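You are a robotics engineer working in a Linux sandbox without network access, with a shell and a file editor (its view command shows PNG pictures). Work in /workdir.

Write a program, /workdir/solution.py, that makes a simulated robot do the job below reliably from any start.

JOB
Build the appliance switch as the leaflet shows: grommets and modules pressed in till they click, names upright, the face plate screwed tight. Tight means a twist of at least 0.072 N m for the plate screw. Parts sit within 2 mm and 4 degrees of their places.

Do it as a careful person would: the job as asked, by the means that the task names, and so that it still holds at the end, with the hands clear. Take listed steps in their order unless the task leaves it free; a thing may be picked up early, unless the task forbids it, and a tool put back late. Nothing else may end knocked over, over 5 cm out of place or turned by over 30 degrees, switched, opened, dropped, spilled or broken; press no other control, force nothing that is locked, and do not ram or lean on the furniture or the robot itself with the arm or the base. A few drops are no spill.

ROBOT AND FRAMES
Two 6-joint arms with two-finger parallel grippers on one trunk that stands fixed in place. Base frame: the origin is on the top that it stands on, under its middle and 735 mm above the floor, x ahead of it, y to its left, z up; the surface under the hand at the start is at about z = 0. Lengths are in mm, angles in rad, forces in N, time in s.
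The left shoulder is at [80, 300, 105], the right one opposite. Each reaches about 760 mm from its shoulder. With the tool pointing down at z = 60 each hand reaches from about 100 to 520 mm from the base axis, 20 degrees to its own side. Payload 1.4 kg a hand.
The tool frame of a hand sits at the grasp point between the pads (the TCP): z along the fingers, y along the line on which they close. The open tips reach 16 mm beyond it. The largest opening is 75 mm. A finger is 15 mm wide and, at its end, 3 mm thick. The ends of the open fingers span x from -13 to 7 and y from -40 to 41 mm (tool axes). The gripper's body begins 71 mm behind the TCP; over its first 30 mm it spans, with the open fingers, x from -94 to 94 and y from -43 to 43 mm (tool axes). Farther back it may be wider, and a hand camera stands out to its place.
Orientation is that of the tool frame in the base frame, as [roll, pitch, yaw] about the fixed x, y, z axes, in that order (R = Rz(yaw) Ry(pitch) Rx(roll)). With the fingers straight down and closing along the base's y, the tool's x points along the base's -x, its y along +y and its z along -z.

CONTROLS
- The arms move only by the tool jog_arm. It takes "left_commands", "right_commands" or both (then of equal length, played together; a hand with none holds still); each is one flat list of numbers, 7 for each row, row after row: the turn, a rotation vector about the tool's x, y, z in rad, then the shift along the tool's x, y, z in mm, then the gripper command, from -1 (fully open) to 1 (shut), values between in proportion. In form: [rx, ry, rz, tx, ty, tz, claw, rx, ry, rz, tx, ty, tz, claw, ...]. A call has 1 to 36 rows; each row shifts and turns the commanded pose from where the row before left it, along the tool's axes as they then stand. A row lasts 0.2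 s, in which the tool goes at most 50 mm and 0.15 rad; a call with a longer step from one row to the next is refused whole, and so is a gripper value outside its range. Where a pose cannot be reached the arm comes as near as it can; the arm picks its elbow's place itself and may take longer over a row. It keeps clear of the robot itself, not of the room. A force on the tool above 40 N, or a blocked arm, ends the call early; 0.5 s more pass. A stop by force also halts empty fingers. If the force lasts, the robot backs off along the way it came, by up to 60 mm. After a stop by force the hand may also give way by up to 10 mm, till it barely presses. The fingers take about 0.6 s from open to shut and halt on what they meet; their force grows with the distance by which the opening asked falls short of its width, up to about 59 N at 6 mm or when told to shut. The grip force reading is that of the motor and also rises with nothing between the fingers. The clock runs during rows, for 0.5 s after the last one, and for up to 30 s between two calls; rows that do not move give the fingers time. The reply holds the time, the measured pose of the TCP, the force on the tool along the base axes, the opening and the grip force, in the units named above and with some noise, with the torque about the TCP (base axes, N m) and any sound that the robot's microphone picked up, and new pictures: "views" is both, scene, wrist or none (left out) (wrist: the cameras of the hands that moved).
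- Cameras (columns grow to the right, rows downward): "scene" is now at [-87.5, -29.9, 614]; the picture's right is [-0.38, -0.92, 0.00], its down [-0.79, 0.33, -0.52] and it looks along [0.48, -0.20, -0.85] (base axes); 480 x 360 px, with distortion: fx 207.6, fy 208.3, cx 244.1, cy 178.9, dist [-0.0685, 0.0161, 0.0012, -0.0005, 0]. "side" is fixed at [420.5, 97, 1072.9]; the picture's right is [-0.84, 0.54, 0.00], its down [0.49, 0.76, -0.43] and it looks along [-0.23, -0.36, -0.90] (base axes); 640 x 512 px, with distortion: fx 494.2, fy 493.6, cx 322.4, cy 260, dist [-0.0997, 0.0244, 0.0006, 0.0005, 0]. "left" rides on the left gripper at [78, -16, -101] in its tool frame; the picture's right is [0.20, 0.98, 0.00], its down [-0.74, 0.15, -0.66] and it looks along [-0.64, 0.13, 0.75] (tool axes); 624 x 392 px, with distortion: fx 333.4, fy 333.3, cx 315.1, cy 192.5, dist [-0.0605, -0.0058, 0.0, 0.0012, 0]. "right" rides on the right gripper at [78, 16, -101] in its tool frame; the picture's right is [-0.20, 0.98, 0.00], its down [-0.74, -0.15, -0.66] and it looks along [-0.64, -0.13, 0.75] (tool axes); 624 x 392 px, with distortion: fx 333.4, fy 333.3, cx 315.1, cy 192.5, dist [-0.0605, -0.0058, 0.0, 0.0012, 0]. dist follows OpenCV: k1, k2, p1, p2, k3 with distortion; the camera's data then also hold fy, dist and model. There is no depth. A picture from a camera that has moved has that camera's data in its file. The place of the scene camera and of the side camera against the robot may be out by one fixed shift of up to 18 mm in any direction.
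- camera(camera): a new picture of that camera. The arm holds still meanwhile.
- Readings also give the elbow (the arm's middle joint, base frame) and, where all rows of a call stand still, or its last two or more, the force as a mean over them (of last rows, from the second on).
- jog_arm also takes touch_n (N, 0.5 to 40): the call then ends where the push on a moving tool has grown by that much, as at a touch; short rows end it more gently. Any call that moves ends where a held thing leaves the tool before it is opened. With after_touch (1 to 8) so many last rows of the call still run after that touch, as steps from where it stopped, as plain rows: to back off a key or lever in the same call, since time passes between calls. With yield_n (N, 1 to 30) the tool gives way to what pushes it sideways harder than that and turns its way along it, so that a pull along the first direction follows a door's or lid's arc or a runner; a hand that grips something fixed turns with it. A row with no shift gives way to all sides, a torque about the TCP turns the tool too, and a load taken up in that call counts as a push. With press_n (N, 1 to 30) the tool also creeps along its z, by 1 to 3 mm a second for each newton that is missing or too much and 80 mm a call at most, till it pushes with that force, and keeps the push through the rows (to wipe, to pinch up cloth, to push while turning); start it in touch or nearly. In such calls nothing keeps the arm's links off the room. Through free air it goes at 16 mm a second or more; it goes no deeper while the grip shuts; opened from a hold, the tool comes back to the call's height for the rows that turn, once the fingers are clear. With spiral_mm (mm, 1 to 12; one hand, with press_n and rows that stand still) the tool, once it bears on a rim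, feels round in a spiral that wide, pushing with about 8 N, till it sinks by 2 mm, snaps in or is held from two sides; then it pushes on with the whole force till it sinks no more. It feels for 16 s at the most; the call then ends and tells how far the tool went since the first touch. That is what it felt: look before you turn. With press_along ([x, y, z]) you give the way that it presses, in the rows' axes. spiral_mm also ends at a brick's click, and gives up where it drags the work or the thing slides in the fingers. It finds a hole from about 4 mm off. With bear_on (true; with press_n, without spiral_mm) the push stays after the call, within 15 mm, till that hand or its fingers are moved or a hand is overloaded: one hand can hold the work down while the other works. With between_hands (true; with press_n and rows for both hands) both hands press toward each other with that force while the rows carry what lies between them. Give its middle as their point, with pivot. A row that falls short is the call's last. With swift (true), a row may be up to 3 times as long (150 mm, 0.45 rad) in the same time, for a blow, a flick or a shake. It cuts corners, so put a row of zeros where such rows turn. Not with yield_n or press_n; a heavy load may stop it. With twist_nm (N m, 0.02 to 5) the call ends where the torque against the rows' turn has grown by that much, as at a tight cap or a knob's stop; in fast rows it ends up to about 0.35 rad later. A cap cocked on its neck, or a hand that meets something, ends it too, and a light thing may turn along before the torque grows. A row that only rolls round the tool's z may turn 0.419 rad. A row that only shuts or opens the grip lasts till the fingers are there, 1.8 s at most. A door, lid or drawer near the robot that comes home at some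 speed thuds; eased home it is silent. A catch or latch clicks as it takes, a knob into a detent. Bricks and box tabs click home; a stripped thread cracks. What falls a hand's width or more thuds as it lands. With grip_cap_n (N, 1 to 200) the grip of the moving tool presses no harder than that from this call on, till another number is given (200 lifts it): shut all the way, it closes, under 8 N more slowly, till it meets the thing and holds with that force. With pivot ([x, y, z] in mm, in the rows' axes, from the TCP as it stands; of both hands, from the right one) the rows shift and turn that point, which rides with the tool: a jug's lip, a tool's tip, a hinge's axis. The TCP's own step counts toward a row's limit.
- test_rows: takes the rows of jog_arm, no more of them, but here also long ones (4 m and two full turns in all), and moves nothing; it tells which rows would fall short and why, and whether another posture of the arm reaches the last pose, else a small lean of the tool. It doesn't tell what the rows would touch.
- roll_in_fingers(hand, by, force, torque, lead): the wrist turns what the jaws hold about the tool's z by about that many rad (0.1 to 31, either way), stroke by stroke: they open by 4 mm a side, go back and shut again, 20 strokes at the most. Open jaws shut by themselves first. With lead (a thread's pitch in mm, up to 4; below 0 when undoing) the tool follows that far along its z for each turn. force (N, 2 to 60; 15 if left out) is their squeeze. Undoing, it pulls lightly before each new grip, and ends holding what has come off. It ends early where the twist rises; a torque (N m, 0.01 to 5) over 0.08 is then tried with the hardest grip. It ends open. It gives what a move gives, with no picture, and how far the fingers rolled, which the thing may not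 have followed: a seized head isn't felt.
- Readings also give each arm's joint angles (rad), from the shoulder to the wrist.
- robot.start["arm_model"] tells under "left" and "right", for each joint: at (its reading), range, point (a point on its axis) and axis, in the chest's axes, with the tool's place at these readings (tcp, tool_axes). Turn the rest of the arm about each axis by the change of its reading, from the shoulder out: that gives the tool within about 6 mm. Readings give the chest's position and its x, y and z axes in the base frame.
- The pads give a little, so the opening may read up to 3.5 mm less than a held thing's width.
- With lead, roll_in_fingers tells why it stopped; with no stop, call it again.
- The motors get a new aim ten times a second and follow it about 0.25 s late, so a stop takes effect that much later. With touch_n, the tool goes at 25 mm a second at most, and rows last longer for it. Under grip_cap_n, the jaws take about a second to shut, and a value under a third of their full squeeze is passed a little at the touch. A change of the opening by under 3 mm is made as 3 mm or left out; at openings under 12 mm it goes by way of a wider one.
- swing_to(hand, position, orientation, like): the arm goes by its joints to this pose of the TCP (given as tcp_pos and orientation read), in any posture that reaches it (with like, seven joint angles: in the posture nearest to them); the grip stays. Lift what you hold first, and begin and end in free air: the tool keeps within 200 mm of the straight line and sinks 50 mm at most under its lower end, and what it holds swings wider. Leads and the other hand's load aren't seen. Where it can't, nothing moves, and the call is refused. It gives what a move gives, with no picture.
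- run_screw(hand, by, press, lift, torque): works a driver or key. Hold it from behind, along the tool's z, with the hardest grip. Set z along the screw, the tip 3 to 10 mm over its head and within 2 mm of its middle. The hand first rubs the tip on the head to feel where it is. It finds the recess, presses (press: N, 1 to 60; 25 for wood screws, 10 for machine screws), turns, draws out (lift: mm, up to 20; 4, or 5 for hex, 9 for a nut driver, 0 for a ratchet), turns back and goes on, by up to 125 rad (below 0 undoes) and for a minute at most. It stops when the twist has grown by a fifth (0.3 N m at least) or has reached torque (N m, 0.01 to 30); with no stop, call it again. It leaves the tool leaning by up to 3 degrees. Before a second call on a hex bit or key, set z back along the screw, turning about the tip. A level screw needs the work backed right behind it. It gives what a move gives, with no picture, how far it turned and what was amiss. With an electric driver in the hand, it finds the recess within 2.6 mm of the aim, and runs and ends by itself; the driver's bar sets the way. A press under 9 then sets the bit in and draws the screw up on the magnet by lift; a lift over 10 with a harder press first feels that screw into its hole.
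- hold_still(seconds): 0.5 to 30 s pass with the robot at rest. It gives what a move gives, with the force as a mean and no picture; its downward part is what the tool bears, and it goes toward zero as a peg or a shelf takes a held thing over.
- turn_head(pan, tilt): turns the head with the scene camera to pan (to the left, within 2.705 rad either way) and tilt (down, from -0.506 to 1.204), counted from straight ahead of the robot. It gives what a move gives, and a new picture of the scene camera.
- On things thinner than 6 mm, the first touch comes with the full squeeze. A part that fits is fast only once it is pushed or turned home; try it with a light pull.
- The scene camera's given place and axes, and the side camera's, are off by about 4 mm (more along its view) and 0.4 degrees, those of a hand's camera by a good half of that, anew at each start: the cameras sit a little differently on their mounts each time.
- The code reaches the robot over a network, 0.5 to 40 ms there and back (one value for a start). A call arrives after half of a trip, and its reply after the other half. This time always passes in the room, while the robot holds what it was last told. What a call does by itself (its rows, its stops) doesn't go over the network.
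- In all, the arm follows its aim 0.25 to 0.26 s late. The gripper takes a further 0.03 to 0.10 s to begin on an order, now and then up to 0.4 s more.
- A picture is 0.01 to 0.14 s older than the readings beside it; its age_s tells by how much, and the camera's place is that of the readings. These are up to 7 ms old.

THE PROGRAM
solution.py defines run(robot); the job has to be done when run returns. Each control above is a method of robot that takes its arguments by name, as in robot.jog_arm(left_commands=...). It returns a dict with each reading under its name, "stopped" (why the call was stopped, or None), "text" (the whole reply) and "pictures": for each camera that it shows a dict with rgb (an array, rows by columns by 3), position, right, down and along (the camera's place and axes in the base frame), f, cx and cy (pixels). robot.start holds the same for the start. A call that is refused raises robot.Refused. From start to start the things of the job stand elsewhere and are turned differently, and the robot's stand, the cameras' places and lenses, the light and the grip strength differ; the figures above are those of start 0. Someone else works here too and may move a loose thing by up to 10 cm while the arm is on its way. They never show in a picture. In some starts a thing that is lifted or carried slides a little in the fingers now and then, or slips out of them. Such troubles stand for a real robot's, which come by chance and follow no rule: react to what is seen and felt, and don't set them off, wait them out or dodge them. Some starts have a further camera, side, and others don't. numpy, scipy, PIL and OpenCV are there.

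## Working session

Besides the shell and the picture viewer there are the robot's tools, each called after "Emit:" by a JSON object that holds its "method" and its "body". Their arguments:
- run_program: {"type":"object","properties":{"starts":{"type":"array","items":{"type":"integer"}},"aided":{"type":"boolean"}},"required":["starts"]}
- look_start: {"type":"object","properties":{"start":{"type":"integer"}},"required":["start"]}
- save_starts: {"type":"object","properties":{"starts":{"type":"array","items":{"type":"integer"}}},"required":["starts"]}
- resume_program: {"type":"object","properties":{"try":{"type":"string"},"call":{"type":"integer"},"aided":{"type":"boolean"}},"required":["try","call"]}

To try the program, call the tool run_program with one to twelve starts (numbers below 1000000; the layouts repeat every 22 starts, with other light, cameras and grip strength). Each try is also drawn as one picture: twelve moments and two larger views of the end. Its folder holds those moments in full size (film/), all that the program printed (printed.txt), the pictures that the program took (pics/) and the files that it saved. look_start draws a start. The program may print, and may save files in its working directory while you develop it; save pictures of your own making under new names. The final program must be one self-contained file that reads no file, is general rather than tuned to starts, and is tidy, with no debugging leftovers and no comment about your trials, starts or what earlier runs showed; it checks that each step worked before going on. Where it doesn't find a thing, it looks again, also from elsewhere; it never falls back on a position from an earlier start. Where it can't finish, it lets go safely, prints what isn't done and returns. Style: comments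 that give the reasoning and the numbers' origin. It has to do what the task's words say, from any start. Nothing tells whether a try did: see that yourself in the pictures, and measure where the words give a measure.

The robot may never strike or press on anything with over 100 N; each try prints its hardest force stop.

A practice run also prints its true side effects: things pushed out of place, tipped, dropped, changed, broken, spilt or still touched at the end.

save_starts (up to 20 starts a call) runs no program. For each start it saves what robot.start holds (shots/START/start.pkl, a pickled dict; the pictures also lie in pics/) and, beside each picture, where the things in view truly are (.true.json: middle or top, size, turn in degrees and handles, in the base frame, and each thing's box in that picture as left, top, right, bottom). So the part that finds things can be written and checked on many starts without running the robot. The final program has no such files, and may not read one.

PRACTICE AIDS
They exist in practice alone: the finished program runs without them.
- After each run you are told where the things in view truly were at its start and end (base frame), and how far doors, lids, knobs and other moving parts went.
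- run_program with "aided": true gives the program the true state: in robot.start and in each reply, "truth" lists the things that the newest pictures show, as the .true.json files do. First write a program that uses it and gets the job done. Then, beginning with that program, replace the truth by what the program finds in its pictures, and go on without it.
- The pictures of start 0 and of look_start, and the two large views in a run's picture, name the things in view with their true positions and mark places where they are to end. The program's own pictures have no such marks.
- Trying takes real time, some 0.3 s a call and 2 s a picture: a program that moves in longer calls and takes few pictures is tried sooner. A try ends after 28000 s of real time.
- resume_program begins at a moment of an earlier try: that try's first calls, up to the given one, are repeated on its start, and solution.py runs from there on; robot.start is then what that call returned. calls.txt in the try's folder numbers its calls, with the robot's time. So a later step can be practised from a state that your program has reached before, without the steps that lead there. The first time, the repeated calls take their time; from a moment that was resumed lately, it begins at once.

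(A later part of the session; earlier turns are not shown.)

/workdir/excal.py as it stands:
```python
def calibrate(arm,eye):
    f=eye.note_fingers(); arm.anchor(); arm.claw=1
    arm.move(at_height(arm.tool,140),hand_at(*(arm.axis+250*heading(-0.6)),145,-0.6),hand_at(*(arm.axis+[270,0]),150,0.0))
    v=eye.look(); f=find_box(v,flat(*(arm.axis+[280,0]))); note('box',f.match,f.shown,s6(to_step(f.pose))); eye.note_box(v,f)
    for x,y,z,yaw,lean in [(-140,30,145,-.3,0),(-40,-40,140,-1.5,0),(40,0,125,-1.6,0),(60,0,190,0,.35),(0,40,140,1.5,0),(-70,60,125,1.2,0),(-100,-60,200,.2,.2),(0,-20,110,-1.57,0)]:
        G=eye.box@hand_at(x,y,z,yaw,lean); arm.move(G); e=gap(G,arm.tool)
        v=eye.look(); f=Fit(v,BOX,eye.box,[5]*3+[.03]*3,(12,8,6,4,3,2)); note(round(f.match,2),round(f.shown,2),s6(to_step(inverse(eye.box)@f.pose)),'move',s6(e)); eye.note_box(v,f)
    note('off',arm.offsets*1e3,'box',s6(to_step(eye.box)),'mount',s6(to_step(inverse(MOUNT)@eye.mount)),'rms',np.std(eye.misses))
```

Emit:
{"method": "run_program", "body": {"starts": [0], "aided": true}}

```text
start 0: the program ran to its end; ended at 149 s after 92 calls; force stops 0; side effects: none; picture: runs/013_start0/film.png
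truly, at the start (base frame, mm): grid yoke middle [147.0, -56.0, 22.0], turned -100.0 degrees; grid yoke middle [224.0, -70.0, 22.0], turned -100.0 degrees; face plate middle [349.0, -92.0, 22.0], turned -100.0 degrees; cable grommet middle [335.0, -464.0, 8.0], turned -77.0 degrees; cable grommet middle [274.0, -518.0, 8.0], turned -63.0 degrees; oven switch module middle [326.0, -525.0, 17.0], turned -88.0 degrees; hob switch module middle [182.0, -574.0, 17.0], turned -104.0 degrees; hood switch module middle [322.0, -610.0, 17.0], turned -99.0 degrees; boiling tap switch module middle [181.0, -350.0, 17.0], turned -89.0 degrees; fridge switch module middle [234.0, -668.0, 17.0], turned -106.0 degrees; freezer switch module middle [253.0, -584.0, 17.0], turned -104.0 degrees; dishwasher switch module middle [178.0, -419.0, 17.0], turned -100.0 degrees; wine cooler switch module middle [255.0, -462.0, 17.0], turned -103.0 degrees; leg socket middle [356.0, 243.0, 28.0], turned -90.0 degrees; levelling foot middle [465.0, 243.0, 21.0], turned -90.0 degrees; socket block middle [310.0, 243.0, 9.0], turned -90.0 degrees
truly, at the end (base frame, mm): grid yoke middle [381.0, -284.0, 50.0], turned -88.0 degrees; grid yoke middle [224.0, -70.0, 22.0], turned -100.0 degrees; face plate middle [349.0, -92.0, 22.0], turned -100.0 degrees; cable grommet middle [367.0, -267.0, 23.0], turned -108.0 degrees; cable grommet middle [367.0, -323.0, 23.0], turned 84.0 degrees; oven switch module middle [330.0, -526.0, 17.0], turned -87.0 degrees; hob switch module middle [182.0, -574.0, 17.0], turned -104.0 degrees; hood switch module middle [322.0, -610.0, 17.0], turned -99.0 degrees; boiling tap switch module middle [181.0, -350.0, 17.0], turned -89.0 degrees; fridge switch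 module middle [234.0, -668.0, 17.0], turned -106.0 degrees; freezer switch module middle [253.0, -584.0, 17.0], turned -104.0 degrees; dishwasher switch module middle [178.0, -419.0, 17.0], turned -100.0 degrees; wine cooler switch module middle [255.0, -462.0, 17.0], turned -103.0 degrees; switch back box middle [355.0, -295.0, 31.0], turned -90.0 degrees; leg socket middle [356.0, 243.0, 28.0], turned -90.0 degrees; levelling foot middle [465.0, 243.0, 21.0], turned -90.0 degrees
Traceback (most recent call last):
  File "solution.py", line 856, in run
    try: _run(Rec(robot))
         ~~~~^^^^^^^^^^^^
  File "solution.py", line 818, in run
    held=pick(arm,eye,'yoke',T,np.pi/2); scene=place(arm,eye,'yoke',held,flat(x,0,LEDGE),59,scene,(5,))
                                               ~~~~~^^^^^^^^^^^^^^^^^^^^^^^^^^^^^^^^^^^^^^^^^^^^^^^^^^^
  File "solution.py", line 782, in place
    travel(arm,moved(entry(eye.box),z=14)@inverse(held),z=72+K['tips']+TIPS+10)
    ~~~~~~^^^^^^^^^^^^^^^^^^^^^^^^^^^^^^^^^^^^^^^^^^^^^^^^^^^^^^^^^^^^^^^^^^^^^
  File "solution.py", line 759, in travel
    arm.move(*up,*over,arm.leaned(G))
    ~~~~~~~~^^^^^^^^^^^^^^^^^^^^^^^^^
  File "solution.py", line 245, in move
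    self.send(aims)
    ~~~~~~~~~^^^^^^
  File "solution.py", line 845, in send
    try: _send(s,aims,**k)
         ~~~~~^^^^^^^^^^^^
  File "solution.py", line 206, in send
    raise Failed(f"the arm was stopped: {self.reply['stopped'] or 'out of reach'}")
<run_path>.Failed: the arm was stopped: stopped in row 18 (right hand): the held thing left the tool; the commanded pose is now the measured one
```

```bash
cd /workdir; grep -e found -e sunk -e wiggled -e result -e snap -e 'push 35' -e eased runs/013*/notes.txt | cut -c1-100 | sed 's/  */ /g; s/ v[0-9]* [0-9]*s//' | awk '/found/{printf "\n%s %s: ",$1,$2; next} /push/{printf "%s%s %s | ",$2,$3,$NF; next} {$1=""; sub(/rim.*/,""); split($0,a," "); printf "%s | ",$0}' | sed 's/ \[ /[/g'
```

```text
[22] grommet:  sunk [-0.8 0.5 4.7 -7.2 6.9 -0. ]  | push15 snap |  eased [-0.7 -1.1 -1.7 -7.1 7.8 -7.2] |  result 0.9 0.81 [-0.3 -1. -2.3 7.5 4.8 -0.6] | 
[51] grommet:  sunk [-1. 0.2 4.6 -7.1 9.1 -2.5]  | push19 snap |  eased [-0.2 1.6 -1.2 -1.1 -1.6 7. ] |  result 0.93 0.81 [-0. 0.8 -2.2 -5.5 10.1 0.4] | 
[84] yoke: 
```

```bash
cd /workdir && ls && wc -l src/*.py excal.py ex6.py dev.py lib.py && cat src/a_geometry.py src/b_arm.py
```

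```text
D1.pkl
an1.py
an2.py
an3.py
an4.py
an5.py
an6.py
an7.py
an8.py
ba0.py
boxfit.py
cal0.pkl
crop.py
dev.py
ex1.py
ex2.py
ex3.py
ex4.py
ex5.py
ex6.py
ex_lib.py
excal.py
geo.py
kin.py
lib.py
mont.py
pics
runs
shots
solution.py
src
start0
summ.py
t1.py
t2.py
t3.py
t4.py
v
vis0.py
   87 src/a_geometry.py
  225 src/b_arm.py
  206 src/c_vision.py
  125 src/d_shapes.py
  102 src/e_eye.py
    8 excal.py
   68 ex6.py
   37 dev.py
   61 lib.py
  919 total
"""Builds the appliance switch with the right arm, guided by that arm's hand camera."""
import itertools

import cv2
import numpy as np
from scipy import ndimage, optimize
from scipy.spatial.transform import Rotation


class Failed(Exception):
    """A step that did not work; the message says what was seen or felt."""


# ---------------------------------------------------------------------------------------------
# Poses: 4 x 4 matrices, in mm and rad
# ---------------------------------------------------------------------------------------------

def turn(vector):
    return cv2.Rodrigues(np.asarray(vector, float))[0]


def pose(position=(0, 0, 0), rotation=None):
    T = np.eye(4)
    T[:3, 3] = position
    if rotation is not None:
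        T[:3, :3] = rotation
    return T


def flat(x=0, y=0, z=0, yaw=0):
    return pose((x, y, z), turn([0, 0, yaw]))


def inverse(T):
    return pose(-T[:3, :3].T @ T[:3, 3], T[:3, :3].T)


def apply(T, points):
    return np.asarray(points, float) @ T[:3, :3].T + T[:3, 3]


def from_step(step):
    """The pose for six numbers: a shift and a rotation vector."""
    return pose(step[:3], turn(step[3:]))


def to_step(T):
    return np.r_[T[:3, 3], Rotation.from_matrix(T[:3, :3]).as_rotvec()]


def gap(goal, now):
    """The shift and the turn, in base axes, that lead from one pose to another."""
    return np.r_[goal[:3, 3] - now[:3, 3], to_step(goal @ inverse(now))[3:]]


def moved(T, x=0, y=0, z=0):
    return pose((x, y, z)) @ T


def at_height(T, z):
    return moved(T, z=z - T[2, 3])


def yaw_of(T):
    return np.arctan2(T[1, 0], T[0, 0])


def tilt_of(T):
    return np.arccos(np.clip(T[2, 2], -1, 1))


def wrap(angle, period=2 * np.pi):
    return (angle + period / 2) % period - period / 2


def heading(angle):
    return np.array([np.cos(angle), np.sin(angle)])


def apart(A, B):
    """The distance of two poses, seen from above."""
    return np.linalg.norm(A[:2, 3] - B[:2, 3])


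def hand_at(x, y, z, yaw, lean=0.0):
    """The tool pointing down, its camera looking along yaw; lean swings the tips that way."""
    return flat(x, y, z, yaw) @ pose(rotation=turn([0, np.pi - lean, 0]))


# ---------------------------------------------------------------------------------------------
# The arm
# ---------------------------------------------------------------------------------------------

JOINTS = [0, 1, 3, 4, 5, 6]                                 # the third of the seven never moves
STIFFNESS = np.array([80, 80, 80, 10, 10, 10]) * 1e3        # N mm/rad: force read over lag read
FRICTION = np.array([5, 10, 11, 11, 7, 6]) * 1e-3           # rad by which a moving joint trails


class Chain:
    """The arm's kinematics, from robot.start["arm_model"]."""

    def __init__(self, start, side):
        model, chest = start["arm_model"][side], np.array(start["chest position"])
        self.rest = np.array(model["at"])[JOINTS]
        self.limits = np.array(model["range"])[JOINTS]
        self.points = np.array(model["point"])[JOINTS] + chest
        axes = np.array(model["axis"])[JOINTS]
        self.axes = axes / np.linalg.norm(axes, axis=1, keepdims=True)
        self.tool = pose(model["tcp"] + chest,
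                         Rotation.from_matrix(np.transpose(model["tool_axes"])).as_matrix())

    def forward(self, q):
        """The tool's pose and its Jacobian."""
        R, t, axes, points = np.eye(3), np.zeros(3), [], []
        for axis, point, angle in zip(self.axes, self.points, q - self.rest):
            axes.append(R @ axis)
            points.append(R @ point + t)
            R = R @ turn(axis * angle)
            t = points[-1] - R @ point
        T = pose(t, R) @ self.tool
        return T, np.vstack([np.cross(axes, T[:3, 3] - points).T, np.transpose(axes)])

    def solve(self, goal, q):
        """The joint angles near q that give this pose, or None."""
        for _ in range(40):
            T, J = self.forward(q)
            step = np.linalg.lstsq(J, gap(goal, T), rcond=None)[0]
            if abs(step).max() < 1e-5:
                return q
            q = q + step * min(1, 0.3 / abs(step).max())
        return None


class Arm:
    """Moves the hand to true poses in spite of joint offsets, sag and friction.

    A joint comes to rest short of its aim by sag + friction in the way it last went. The sag is
    tracked from move to move and both are added to the aim. Since rows are steps from the last
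    commanded pose, that pose is kept here as well.
    """

    def __init__(self, robot, side):
        self.robot, self.side = robot, side
        self.chain = Chain(robot.start, side)
        self.axis = self.chain.points[0, :2]        # where the arm's first joint stands
        self.offsets = np.zeros(6)                  # true joint angle minus reading
        self.sag = np.zeros(6)
        self.claw = -1.0
        self.heard = ""
        self.read(robot.start)
        self.aim = self.q.copy()

    def read(self, reply):
        """Takes in a reply. Joint and pose readings are merged, each weighed by its noise."""
        self.reply = reply
        q = np.array(reply[self.side + "_joint angles"])[JOINTS]
        told = pose(reply[self.side + "_tcp_pos"],
                    Rotation.from_euler("xyz", reply[self.side + "_orientation"]).as_matrix())
        T, J = self.chain.forward(q)
        weight = 1 / np.array([0.15] * 3 + [1.5e-3] * 3)
        rows = np.vstack([J * weight[:, None], np.eye(6) / 0.7e-3])
        self.q = q + np.linalg.lstsq(rows, np.r_[gap(told, T) * weight, np.zeros(6)], rcond=None)[0]
        self.opening = reply[self.side + "_opening"]
        self.heard += str(reply.get("heard", ""))

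    @property
    def tool(self):
        return self.chain.forward(self.q + self.offsets)[0]

    def joints_for(self, goal, near=None, margin=0.02):
        """The readings at which the hand truly has this pose, or None if it is out of reach."""
        if near is None:
            # The posture at the start, swung toward the goal and rolled to its yaw.
            bearing = np.arctan2(*(goal[:2, 3] - self.axis)[::-1])
            near = np.r_[bearing, self.chain.rest[1:5], wrap(bearing - yaw_of(goal) + np.pi)]
        q = self.chain.solve(goal, near + self.offsets)
        if q is None:
            return None
        q = q - self.offsets
        low, high = self.chain.limits.T
        return q if ((q > low + margin) & (q < high - margin)).all() else None

    def leaned(self, goal):
        """The pose with the tips swung outward as far as the wrist's range makes necessary."""
        out = goal[:2, 3] - self.axis
        hinge = np.array([out[1], -out[0], 0]) / np.linalg.norm(out)
        for lean in np.arange(0, 0.9, 0.03):
            T = pose(goal[:3, 3], turn(lean * hinge) @ goal[:3, :3])
            if self.joints_for(T, margin=0.05) is not None:
                return T
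        raise Failed("a pose is out of reach")

    def send(self, aims, **options):
        """Plays a list of joint aims, one to a row."""
        for first in range(0, len(aims), 36):
            rows, last = [], self.chain.forward(self.aim)[0]
            for self.aim in aims[first:first + 36]:
                T = self.chain.forward(self.aim)[0]
                step = to_step(inverse(last) @ T)
                rows += [*step[3:], *step[:3], self.claw]
                last = T
            rows = {self.side + "_commands": [float(value) for value in rows]}
            self.read(self.robot.jog_arm(**rows, **options))
            if self.reply["stopped"] or any("out of reach" in key for key in self.reply):
                self.aim = self.q.copy()
                raise Failed(f"the arm was stopped: {self.reply['stopped'] or 'out of reach'}")

    def anchor(self):
        """Makes the commanded pose known: swing_to is the one control that sets it outright."""
        self.aim = self.q + self.sag
        T = self.chain.forward(self.aim)[0]
        self.read(self.robot.swing_to(
            hand=self.side, position=T[:3, 3].tolist(),
            orientation=Rotation.from_matrix(T[:3, :3]).as_euler("xyz").tolist(),
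            like=self.reply[self.side + "_joint angles"]))

    def path(self, start, goal, pace, q):
        """Joint angles along a straight line, eased at both ends, at most pace mm to a row."""
        step = gap(goal, start)
        rows = max(np.linalg.norm(step[:3]) / pace, np.linalg.norm(step[3:]) / min(0.13, pace / 200))
        rows = int(np.ceil(rows * np.pi / 2)) + 1
        path = []
        for share in (1 - np.cos(np.arange(1, rows + 1) * np.pi / rows)) / 2:
            q = self.joints_for(pose(start[:3, 3] + share * step[:3],
                                     turn(share * step[3:]) @ start[:3, :3]), q)
            if q is None:
                raise Failed("a pose on the way is out of reach")
            path.append(q)
        return path

    def move(self, *goals, pace=40, learn=True):
        """Goes through these poses along straight lines."""
        start, path = self.tool, [self.q]
        for goal in goals:
            path += self.path(start, goal, pace, path[-1])
            start = goal
        lag, aims, ways = self.aim - self.q - self.sag, [], np.zeros(6)
        for before, q in zip(path, path[1:]):
            # A joint that turns about first has to be led through its friction; one that hardly
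            # moves keeps its lag, as breaking it loose would only scatter it.
            share = np.clip(abs(q - before) / 0.004, 0, 1)
            lag = lag + share * (np.sign(q - before) * FRICTION * 0.8 - lag)
            ways = ways + share * (np.sign(q - before) - ways)
            aims.append(q + self.sag + np.clip(lag, -1.5 * FRICTION, 1.5 * FRICTION))
        self.send(aims)
        if learn:
            self.sag += 0.3 * abs(ways) * (self.aim - self.q - self.sag - ways * FRICTION)

    def shake(self, q, used=True):
        """Brings the joints in use to q by a dying shake, which frees them from their friction."""
        aim = np.where(used, q + self.sag, self.aim)
        swing = FRICTION * [1, 1, -1, 1, 1, 1] * used       # the elbow against shoulder and wrist
        self.send([aim + swing * size * (-1) ** k for k, size in enumerate(np.linspace(2.8, 0.9, 10))]
                  + [aim])
        self.sag += 0.6 * (self.aim - self.q - self.sag) * used

    def jacobian(self, point):
        """For a point that rides with the tool."""
        T, J = self.chain.forward(self.q + self.offsets)
        J[:3] += np.cross(J[3:].T, T[:3, :3] @ point).T
        return J

    def settle(self, goal, point=(0, 0, 0), within=0.45, above=0.0, tries=7, afresh=True):
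        """Brings a point of the tool to where the goal pose has it, within so many mm.

        With above, it stops that much higher, on the arc on which sink() then comes to the goal.
        """
        allowed = np.array([within, within, 2 * within, 0.015, 0.015, 0.008])
        target = self.joints_for(goal, self.q)
        if target is None:
            raise Failed("a pose is out of reach")
        if afresh:
            self.shake(target + np.eye(6)[1] * above / self.jacobian(point)[2, 1])
        for _ in range(tries):
            J = self.jacobian(point)
            if above:
                J = J - np.outer(J[:, 1], J[2]) / J[2, 1]
            J = J / allowed[:, None]
            error = J @ (target - self.q)
            if abs(error).max() < 1:
                return True
            # Each joint that is shaken comes to rest some 1.5 mrad off: use those that leave least.
            options = []
            for used in map(np.array, itertools.product((False, True), repeat=6)):
                if used.any() and not (above and used[1]):
                    change = np.zeros(6)
                    change[used] = np.linalg.lstsq(J[:, used], error, rcond=None)[0]
                    left = np.sum((error - J @ change) ** 2) + np.sum((1.2e-3 * J[:, used]) ** 2)
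                    options.append((left + 0.01 * used.sum() + np.sum((change / 0.03) ** 2), change, used))
            _, change, used = min(options, key=lambda option: option[0])
            self.shake(self.q + change, used)
        return False

    def sink(self, depth, point=(0, 0, 0)):
        """Lowers the hand by the shoulder alone. The other joints stay stuck, so the line is kept."""
        change = -depth / self.jacobian(point)[2, 1]
        aim = self.aim.copy()
        aim[1] = self.q[1] + self.sag[1] + change + np.sign(change) * FRICTION[1]
        rows = 2 + int(abs(depth) / 3)
        self.send([self.aim + (aim - self.aim) * (k + 1) / rows for k in range(rows)])

    def lag_for(self, force, point=(0, 0, 0)):
        """How far the aims must lie beyond the joints for this force at a point of the tool."""
        return self.jacobian(point)[:3].T @ force / STIFFNESS

    def ramp(self, aim, rows):
        self.send([self.aim + (aim - self.aim) * (k + 1) / rows for k in range(rows)])

    def grip(self, opening, rows=1, **options):
        """Asks for this opening in mm; 0 is the hardest grip."""
        self.claw = float(np.clip(1 - opening / 37.5, -1, 1))
        self.send([self.aim] * rows, **options)
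```

```bash
cd /workdir && cat src/c_vision.py src/d_shapes.py
```

```text
# ---------------------------------------------------------------------------------------------
# Seeing: shapes are lists of edge points, laid over a picture and fitted to its edges
# ---------------------------------------------------------------------------------------------

class Shape:
    """Points on a thing's edges with the edges' directions, and the blocks that may hide them."""

    def __init__(self, *parts):
        self.points, self.along, self.facing = (np.zeros((0, 3)) for _ in range(3))
        self.blocks = []                            # (pose, half size)
        for shape, T in parts:
            self.add(apply(T, shape.points), shape.along @ T[:3, :3].T, shape.facing @ T[:3, :3].T)
            self.blocks += [(T @ B, half) for B, half in shape.blocks]

    def add(self, points, along, facing=(0, 0, 0)):
        self.points = np.vstack([self.points, points])
        self.along = np.vstack([self.along, np.broadcast_to(along, points.shape)])
        self.facing = np.vstack([self.facing, np.broadcast_to(facing, points.shape)])

    def line(self, a, b, count, trim=1.5, facing=(0, 0, 0)):
        """The ends are left out: corners are rounded and blurred."""
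        a, b = np.array(a, float), np.array(b, float)
        length = np.linalg.norm(b - a)
        way, piece = (b - a) / length, (length - 2 * trim) / count
        self.add(a + np.outer(trim + (np.arange(count) + 0.5) * piece, way), way * piece, facing)

    def rectangle(self, x, y, z, half_x, half_y, spacing):
        corners = [(x + a * half_x, y + b * half_y, z) for a, b in ((-1, -1), (1, -1), (1, 1), (-1, 1))]
        for a, b, half in zip(corners, corners[1:] + corners[:1], (half_x, half_y) * 2):
            self.line(a, b, max(2, round(2 * half / spacing)))

    def circle(self, x, y, z, radius, count, front_only=False):
        angle = np.arange(count) * 2 * np.pi / count
        out = np.c_[np.cos(angle), np.sin(angle), np.zeros(count)]
        self.add(np.array([x, y, z]) + radius * out, np.cross([0, 0, 0.3 * radius], out), out * front_only)

    def block(self, xs, ys, zs):
        spans = np.array([xs, ys, zs], float)
        self.blocks.append((pose(spans.mean(1)), abs(spans[:, 1] - spans[:, 0]) / 2))

    def hides(self, points, eye):
        """Which points lie behind a block. Blocks are taken 0.15 mm smaller to spare their edges."""
        hidden = np.zeros(len(points), bool)
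        for B, half in self.blocks:
            back = inverse(B)
            start = apply(back, points)
            ray = apply(back, eye) - start + 1e-9
            a, b = (0.15 - half - start) / ray, (half - 0.15 - start) / ray
            hidden |= np.maximum(np.minimum(a, b).max(1), 0) < np.minimum(np.maximum(a, b).min(1), 1)
        return hidden

    def seen_from(self, eye):
        return ~self.hides(self.points, eye) & (((eye - self.points) * self.facing).sum(1) >= 0)


class View:
    """A picture, the camera's pose, and what stands in front of the things."""

    def __init__(self, picture, camera):
        self.image = picture["rgb"].astype(np.float32) / 255
        self.focal = np.array([picture["f"], picture.get("fy", picture["f"])])
        self.centre = np.array([picture["cx"], picture["cy"]])
        self.lens = np.array(picture.get("dist", np.zeros(5)), float)
        self.camera = camera
        self.free = np.ones(self.image.shape[:2], np.uint8)

    def pixels(self, points):
        """Where points given in the camera's frame show (OpenCV's lens model)."""
        xy = points[..., :2] / np.maximum(points[..., 2:], 1.0)
        x, y = xy[..., :1], xy[..., 1:]
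        r2 = np.minimum(x * x + y * y, 2.5)         # the model folds back far outside the picture
        k1, k2, p1, p2, k3 = self.lens
        skew = np.concatenate([2 * p1 * x * y + p2 * (r2 + 2 * x * x),
                               p1 * (r2 + 2 * y * y) + 2 * p2 * x * y], -1)
        return (xy * (1 + r2 * (k1 + r2 * (k2 + r2 * k3))) + skew) * self.focal + self.centre

    def project(self, points):
        return self.pixels(apply(inverse(self.camera), points))

    def cover(self, points, margin=3):
        """Marks the outline of these points, grown by margin pixels, as not to be used."""
        hull = cv2.convexHull(np.clip(self.project(points), -3000, 3000).round().astype(np.int32))
        cv2.fillConvexPoly(self.free, hull, 0)
        cv2.polylines(self.free, [hull], True, 0, 2 * margin)

    def is_free(self, pixels, border=3):
        u, v = np.moveaxis(np.clip(pixels, -1, 9999).round().astype(int), -1, 0)
        rows, columns = self.free.shape
        inside = (u >= border) & (u < columns - border) & (v >= border) & (v < rows - border)
        return inside & (self.free[v * inside, u * inside] > 0)

    def sample(self, pixels):
        grid = pixels.reshape(len(pixels), -1, 2).astype(np.float32)
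        values = cv2.remap(self.image, grid, None, cv2.INTER_CUBIC, borderMode=cv2.BORDER_REPLICATE)
        return values.reshape(*pixels.shape[:-1], 3)

    def colours(self, points):
        """The colours at those of the points that show."""
        pixels = self.project(points)
        return self.sample(pixels)[self.is_free(pixels)]

    def visible(self, shape, T, front=None):
        """The numbers of the shape's points that show, with the shape at T."""
        eye, points = self.camera[:3, 3], apply(T, shape.points)
        shown = self.is_free(self.project(points)) & shape.seen_from(apply(inverse(T), eye))
        if front is not None:
            shown &= ~front.hides(points, eye)
        return np.nonzero(shown)[0]

    def edges(self, points, along, reach):
        """For each edge point: the normal, the nearest clear edge within reach pixels along that
        normal, and that edge's contrast."""
        pixels = self.project(points)
        tangent = self.project(points + along / 2) - self.project(points - along / 2)
        normal = tangent[:, ::-1] * [1, -1] / (np.linalg.norm(tangent, axis=1, keepdims=True) + 1e-9)
        steps = np.arange(-reach - 1.5, reach + 1.51, 0.5)
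        profile = self.sample(pixels[:, None, None] + normal[:, None, None] * steps[:, None, None]
                              + tangent[:, None, None] * np.linspace(-0.4, 0.4, 5)[:, None]).mean(2)
        slope = np.linalg.norm(profile[:, 2:] - profile[:, :-2], axis=2)
        peak = (slope[:, 1:-1] > slope[:, :-2]) & (slope[:, 1:-1] >= slope[:, 2:])
        contrast = peak * slope[:, 1:-1] / (np.linalg.norm(profile[:, 2:-2], axis=2) + 0.1)
        steps = steps[2:-2]
        best = (np.minimum(contrast, 0.2) * np.exp(-0.5 * (steps / (0.6 * reach)) ** 2)).argmax(1)
        each = np.arange(len(points))
        a, b, c = (slope[each, best + k] for k in range(3))
        shift = steps[best] + 0.25 * (a - c) / np.minimum(a - 2 * b + c, -1e-6)   # parabola's top
        return normal, pixels + normal * np.clip(shift, -reach, reach)[:, None], contrast[each, best]


class Fit:
    """A shape fitted to a view's edges, starting from a guess.

    spread holds the guess's standard deviations (three shifts, three turns, the shape's axes).
    The result: pose; known, the inverse covariance that the edges alone give; shown, the share of
    the shape's edge points that are in view; match, the share of those that lie on an edge.
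    """

    def __init__(self, view, shape, guess, spread, reaches=(6, 4, 3, 2), front=None):
        self.pose, self.known, self.match = guess, np.zeros((6, 6)), 0.0
        prior = np.diag(1 / np.square(spread))
        nudges = np.array([0.01] * 3 + [1e-4] * 3)
        for reach in reaches:
            shown = view.visible(shape, self.pose, front)
            eye = apply(inverse(self.pose), view.camera[:3, 3])
            self.shown = len(shown) / max(1, shape.seen_from(eye).sum())
            if len(shown) < 6:
                self.match = 0.0
                return
            points = shape.points[shown]
            normal, found, contrast = view.edges(apply(self.pose, points),
                                                 shape.along[shown] @ self.pose[:3, :3].T, reach)

            def misses(T):
                return ((view.project(apply(T, points)) - found) * normal).sum(1)

            for _ in range(3):
                miss = misses(self.pose)
                J = np.transpose([misses(self.pose @ from_step(step)) - miss
                                  for step in np.diag(nudges)]) / nudges
                # An edge is good to about 0.4 px; faint and far-off ones count for less.
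                weight = np.clip((contrast - 0.015) / 0.08, 0, 1) / (1 + (miss / (0.2 * reach)) ** 2) / 0.4 ** 2
                self.known = J.T @ (J * weight[:, None])
                pull = J.T @ (weight * miss) + prior @ to_step(inverse(guess) @ self.pose)
                self.pose = self.pose @ from_step(-np.linalg.solve(self.known + prior, pull))
            self.match = np.mean((abs(misses(self.pose)) < 0.9) & (contrast > 0.025))


def search(view, shape, around, radius, yaws, cell=1.5, count=1, least=0.15):
    """Tries the shape at all places within radius of a pose and turned by all yaws about the
    vertical. Gives the best places' (score, pose), where 1 is an edge under every point.

    The picture is redrawn as seen from above for each height at which the shape has level edges.
    Edge directions are kept as complex numbers of twice their angle, so that dark-to-light and
    light-to-dark agree and crossing edges count against a place.
    """
    shape = Shape((shape, pose(rotation=around[:3, :3])))
    level = abs(shape.along[:, 2]) < 0.3 * np.linalg.norm(shape.along, axis=1)
    points, along = shape.points[level], shape.along[level]
    heights = np.round(points[:, 2] / cell) * cell
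    rim, half = int(np.linalg.norm(points[:, :2], axis=1).max() / cell) + 1, int(radius / cell)
    steps, size = np.arange(-half - rim, half + rim + 1) * cell, 2 * half + 1
    fields = {}
    for height in set(heights):
        grid = np.stack(np.broadcast_arrays(steps[:, None], steps, height), -1) + around[:3, 3]
        pixels = view.project(grid)
        top = cv2.GaussianBlur(np.sqrt(np.maximum(view.sample(pixels), 0)), (0, 0), 0.7)
        slope = (cv2.Sobel(top, -1, 0, 1) + 1j * cv2.Sobel(top, -1, 1, 0)).astype(np.complex64)
        field = (slope ** 2).sum(2) / ((abs(slope) ** 2).sum(2) + 0.15 ** 2) * view.is_free(pixels)
        fields[height] = ndimage.gaussian_filter(field, 0.6)
    eye = view.camera[:3, 3] - around[:3, 3]
    scores = np.zeros((len(yaws), size, size), np.float32)
    for score, yaw in zip(scores, yaws):
        seen = shape.seen_from(apply(flat(yaw=-yaw), eye))[level]
        cells = np.round(apply(flat(yaw=yaw), points[seen])[:, :2] / cell).astype(int) + rim
        phases = -np.exp(-2j * (np.arctan2(along[seen, 1], along[seen, 0]) + yaw)) / seen.sum()
        for (i, j), height, phase in zip(cells, heights[seen], phases.astype(np.complex64)):
            score += (fields[height][i:i + size, j:j + size] * phase).real
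    best = scores.max(0)
    peaks = np.argwhere((best == ndimage.maximum_filter(best, int(16 / cell) | 1)) & (best > least))
    found = []
    for i, j in sorted(peaks, key=lambda peak: -best[tuple(peak)])[:count]:
        turned = around @ pose(rotation=turn(around[2, :3] * yaws[scores[:, i, j].argmax()]))
        found.append((best[i, j], moved(turned, (i - half) * cell, (j - half) * cell)))
    return found


# ---------------------------------------------------------------------------------------------
# The things. Sizes are measured from close pictures. Each frame lies in the middle of the thing's
# underside, with x toward the leaflet's top; the box's lies on the table under it.
# ---------------------------------------------------------------------------------------------

FLOOR, LEDGE, RIM = 22.0, 48.0, 60.0        # heights in the box
THICK = 8.0                                 # of yokes and plate
RAILS = 18.0                                # the height at which they are laid out
ROWS = (32.0, -32.0)                        # x of the top and the bottom row
WINDOWS = (40.5, 13.5, -13.5, -40.5)        # y of a row's places, left to right
HOLES = ((12.0, 28.0), (12.0, -28.0))       # for the grommets
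POSTS = (60.3, -60.3)                       # y of the screws' posts and of the pins
BEZEL = (17.0, 28.6)                        # a module's white part, over its foot
FLANGE = (7.0, 16.0)                        # a grommet's wide part, over its foot
TIPS = 15.5                                 # the fingertips' reach beyond the TCP


def box_shape():
    box = Shape()
    box.rectangle(0, 0, 2, 114.9, 114.9, 10)                    # mat
    box.rectangle(0, 0, 20, 100, 100, 8)                        # board
    box.line((88, -100, 20), (88, 100, 20), 24)                 # red stripe
    for height, half in ((20, 69.65), (59.6, 69.65), (59.6, 67.3)):
        box.rectangle(0, 0, height, half, half, 8)              # walls
    box.block((-100, 100), (-100, 100), (2, 20))
    for side, (x, y), post in zip((1, -1), HOLES, POSTS):
        box.circle(x, y, FLOOR, 10, 20)
        box.circle(0, post, RIM, 5.1, 12)
        box.line((-67.3, 54.6 * side, 47.8), (67.3, 54.6 * side, 47.8), 18)
        wall = (67.3 * side, 69.65 * side)
        box.block((-69.65, 69.65), wall, (20, 59.6))
        box.block(wall, (-69.65, 69.65), (20, 59.6))
        box.block((-67.3, 67.3), (54.6 * side, 67.3 * side), (45.8, 47.8))
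    return box


def frame_shape(half_x, half_y, windows, window_half, hole):
    """A flat part with windows in a line and a hole at each end."""
    frame = Shape()
    for height in (0.3, THICK - 0.3):                           # the edges are slightly rounded
        frame.rectangle(0, 0, height, half_x, half_y, 8)
        for x, y in windows:
            frame.rectangle(x, y, height, *window_half, 7)
    for y in POSTS:
        frame.circle(0, y, THICK - 0.3, hole, 8)
    for axis, half in enumerate((half_x, half_y)):
        middles = sorted({window[axis] for window in windows})
        ends = [-half] + [m + s * window_half[axis] for m in middles for s in (-1, 1)] + [half]
        for bar in zip(ends[::2], ends[1::2]):
            spans = [(-half_x, half_x), (-half_y, half_y), (0.3, THICK - 0.3)]
            spans[axis] = bar
            frame.block(*spans)
    return frame


def module_shape():
    module, (low, high) = Shape(), BEZEL
    for height in BEZEL:
        module.rectangle(0, 0, height, 19.05, 12.3, 6)
    module.rectangle(0, 0, 0, 17.1, 10.85, 6)
    for a, b in itertools.product((-1, 1), repeat=2):
        module.line((17.1 * a, 10.85 * b, 0), (17.1 * a, 10.85 * b, low), 3)
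    # The rocker lies flat at first and then rises toward the name. On the side that faces the
    # camera its outline is where it meets the bezel, on the other side it is its upper edge.
    crest = [(-14, high + 1.5), (-3.5, high + 1.5), (6.2, high + 4.9)]
    for side in (-1, 1):
        module.line((-14, 9.1 * side, high), (6.2, 9.1 * side, high), 4, facing=(0, side, 0))
        for (x0, z0), (x1, z1) in zip(crest, crest[1:]):
            module.line((x0, 9.1 * side, z0), (x1, 9.1 * side, z1), 2, 1, facing=(0, -side, 0))
    for (x, z), side in ((crest[0], -1), (crest[2], 1)):
        module.line((x, -9.1, high), (x, 9.1, high), 3, facing=(side, 0, 0))
        module.line((x, -9.1, z), (x, 9.1, z), 3, facing=(-side, 0, 0))
    module.block((-19.05, 19.05), (-12.3, 12.3), BEZEL)
    module.block((-17.1, 17.1), (-10.85, 10.85), (0, low))
    module.block((0, 6.2), (-9.1, 9.1), (high, high + 3.5))
    return module


def grommet_shape():
    grommet, (low, high) = Shape(), FLANGE
    grommet.circle(0, 0, high, 6.85, 12)                        # bore
    grommet.circle(0, 0, high, 11.1, 24)                        # top, chamfered
    grommet.circle(0, 0, 13.8, 13, 24)
    grommet.circle(0, 0, low, 13, 24, front_only=True)
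    grommet.circle(0, 0, 0, 9.5, 16, front_only=True)           # stem
    for k, (radius, top) in itertools.product(range(4), ((11.7, high), (13, 13.8))):
        half = np.array([radius / np.sqrt(2)] * 2 + [(top - low) / 2])
        grommet.blocks.append((flat(0, 0, (top + low) / 2, k * np.pi / 8), half))
    return grommet


def finger_edges(opening, eye):
    """The fingers' outlines in the tool's frame. The inner one shows only from beside it."""
    fingers = Shape()
    for side in (-1, 1):
        tip, nail, knee, root, far_tip, far_root = (np.array([
            (5.02, 0.05, 14.59), (5.9, 2.7, 14.68), (6.21, 7.55, -13.25), (6.38, 25.51, -56.35),
            (-7.86, -0.18, 11.97), (-49.33, 2.12, -36.19)]) + [0, opening / 2, 0]) * [1, side, 1]
        fingers.line(tip, nail, 1, 0.5)
        fingers.line(nail, knee, 6)
        fingers.line(knee, root, 8, 3)
        if side * (tip[1] - eye[1]) > 8:
            fingers.line(tip, far_tip, 2)
            fingers.line(far_tip, far_root, 10, 3)
    return fingers


def hand_hulls(opening):
    """Convex pieces that enclose the fingers and their carriage, in the tool's frame."""
    hulls = [list(itertools.product((-90, -5), (-62, 62), (-75, -60)))]
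    # Cuts through a finger: its far side (x), its thickness (y) and where the cut lies (z).
    cuts = ((-7, 2.9, TIPS), (-30, 7.6, -13.3), (-70, 25.5, -56.4), (-70, 25.5, -71))
    for side, pair in itertools.product((-1, 1), zip(cuts, cuts[1:])):
        hulls.append([(x, side * (opening / 2 + y), z) for far, thick, z in pair
                      for x in (6.3, far) for y in (0, thick)])
    return hulls


BOX = box_shape()
YOKE = frame_shape(24, 65.5, [(0, y) for y in WINDOWS], (17.4, 11.4), 2.4)
PLATE = frame_shape(73, 73, [(x, 0) for x in ROWS], (19.8, 53.5), 2.7)
MODULE = module_shape()
GROMMET = grommet_shape()
```

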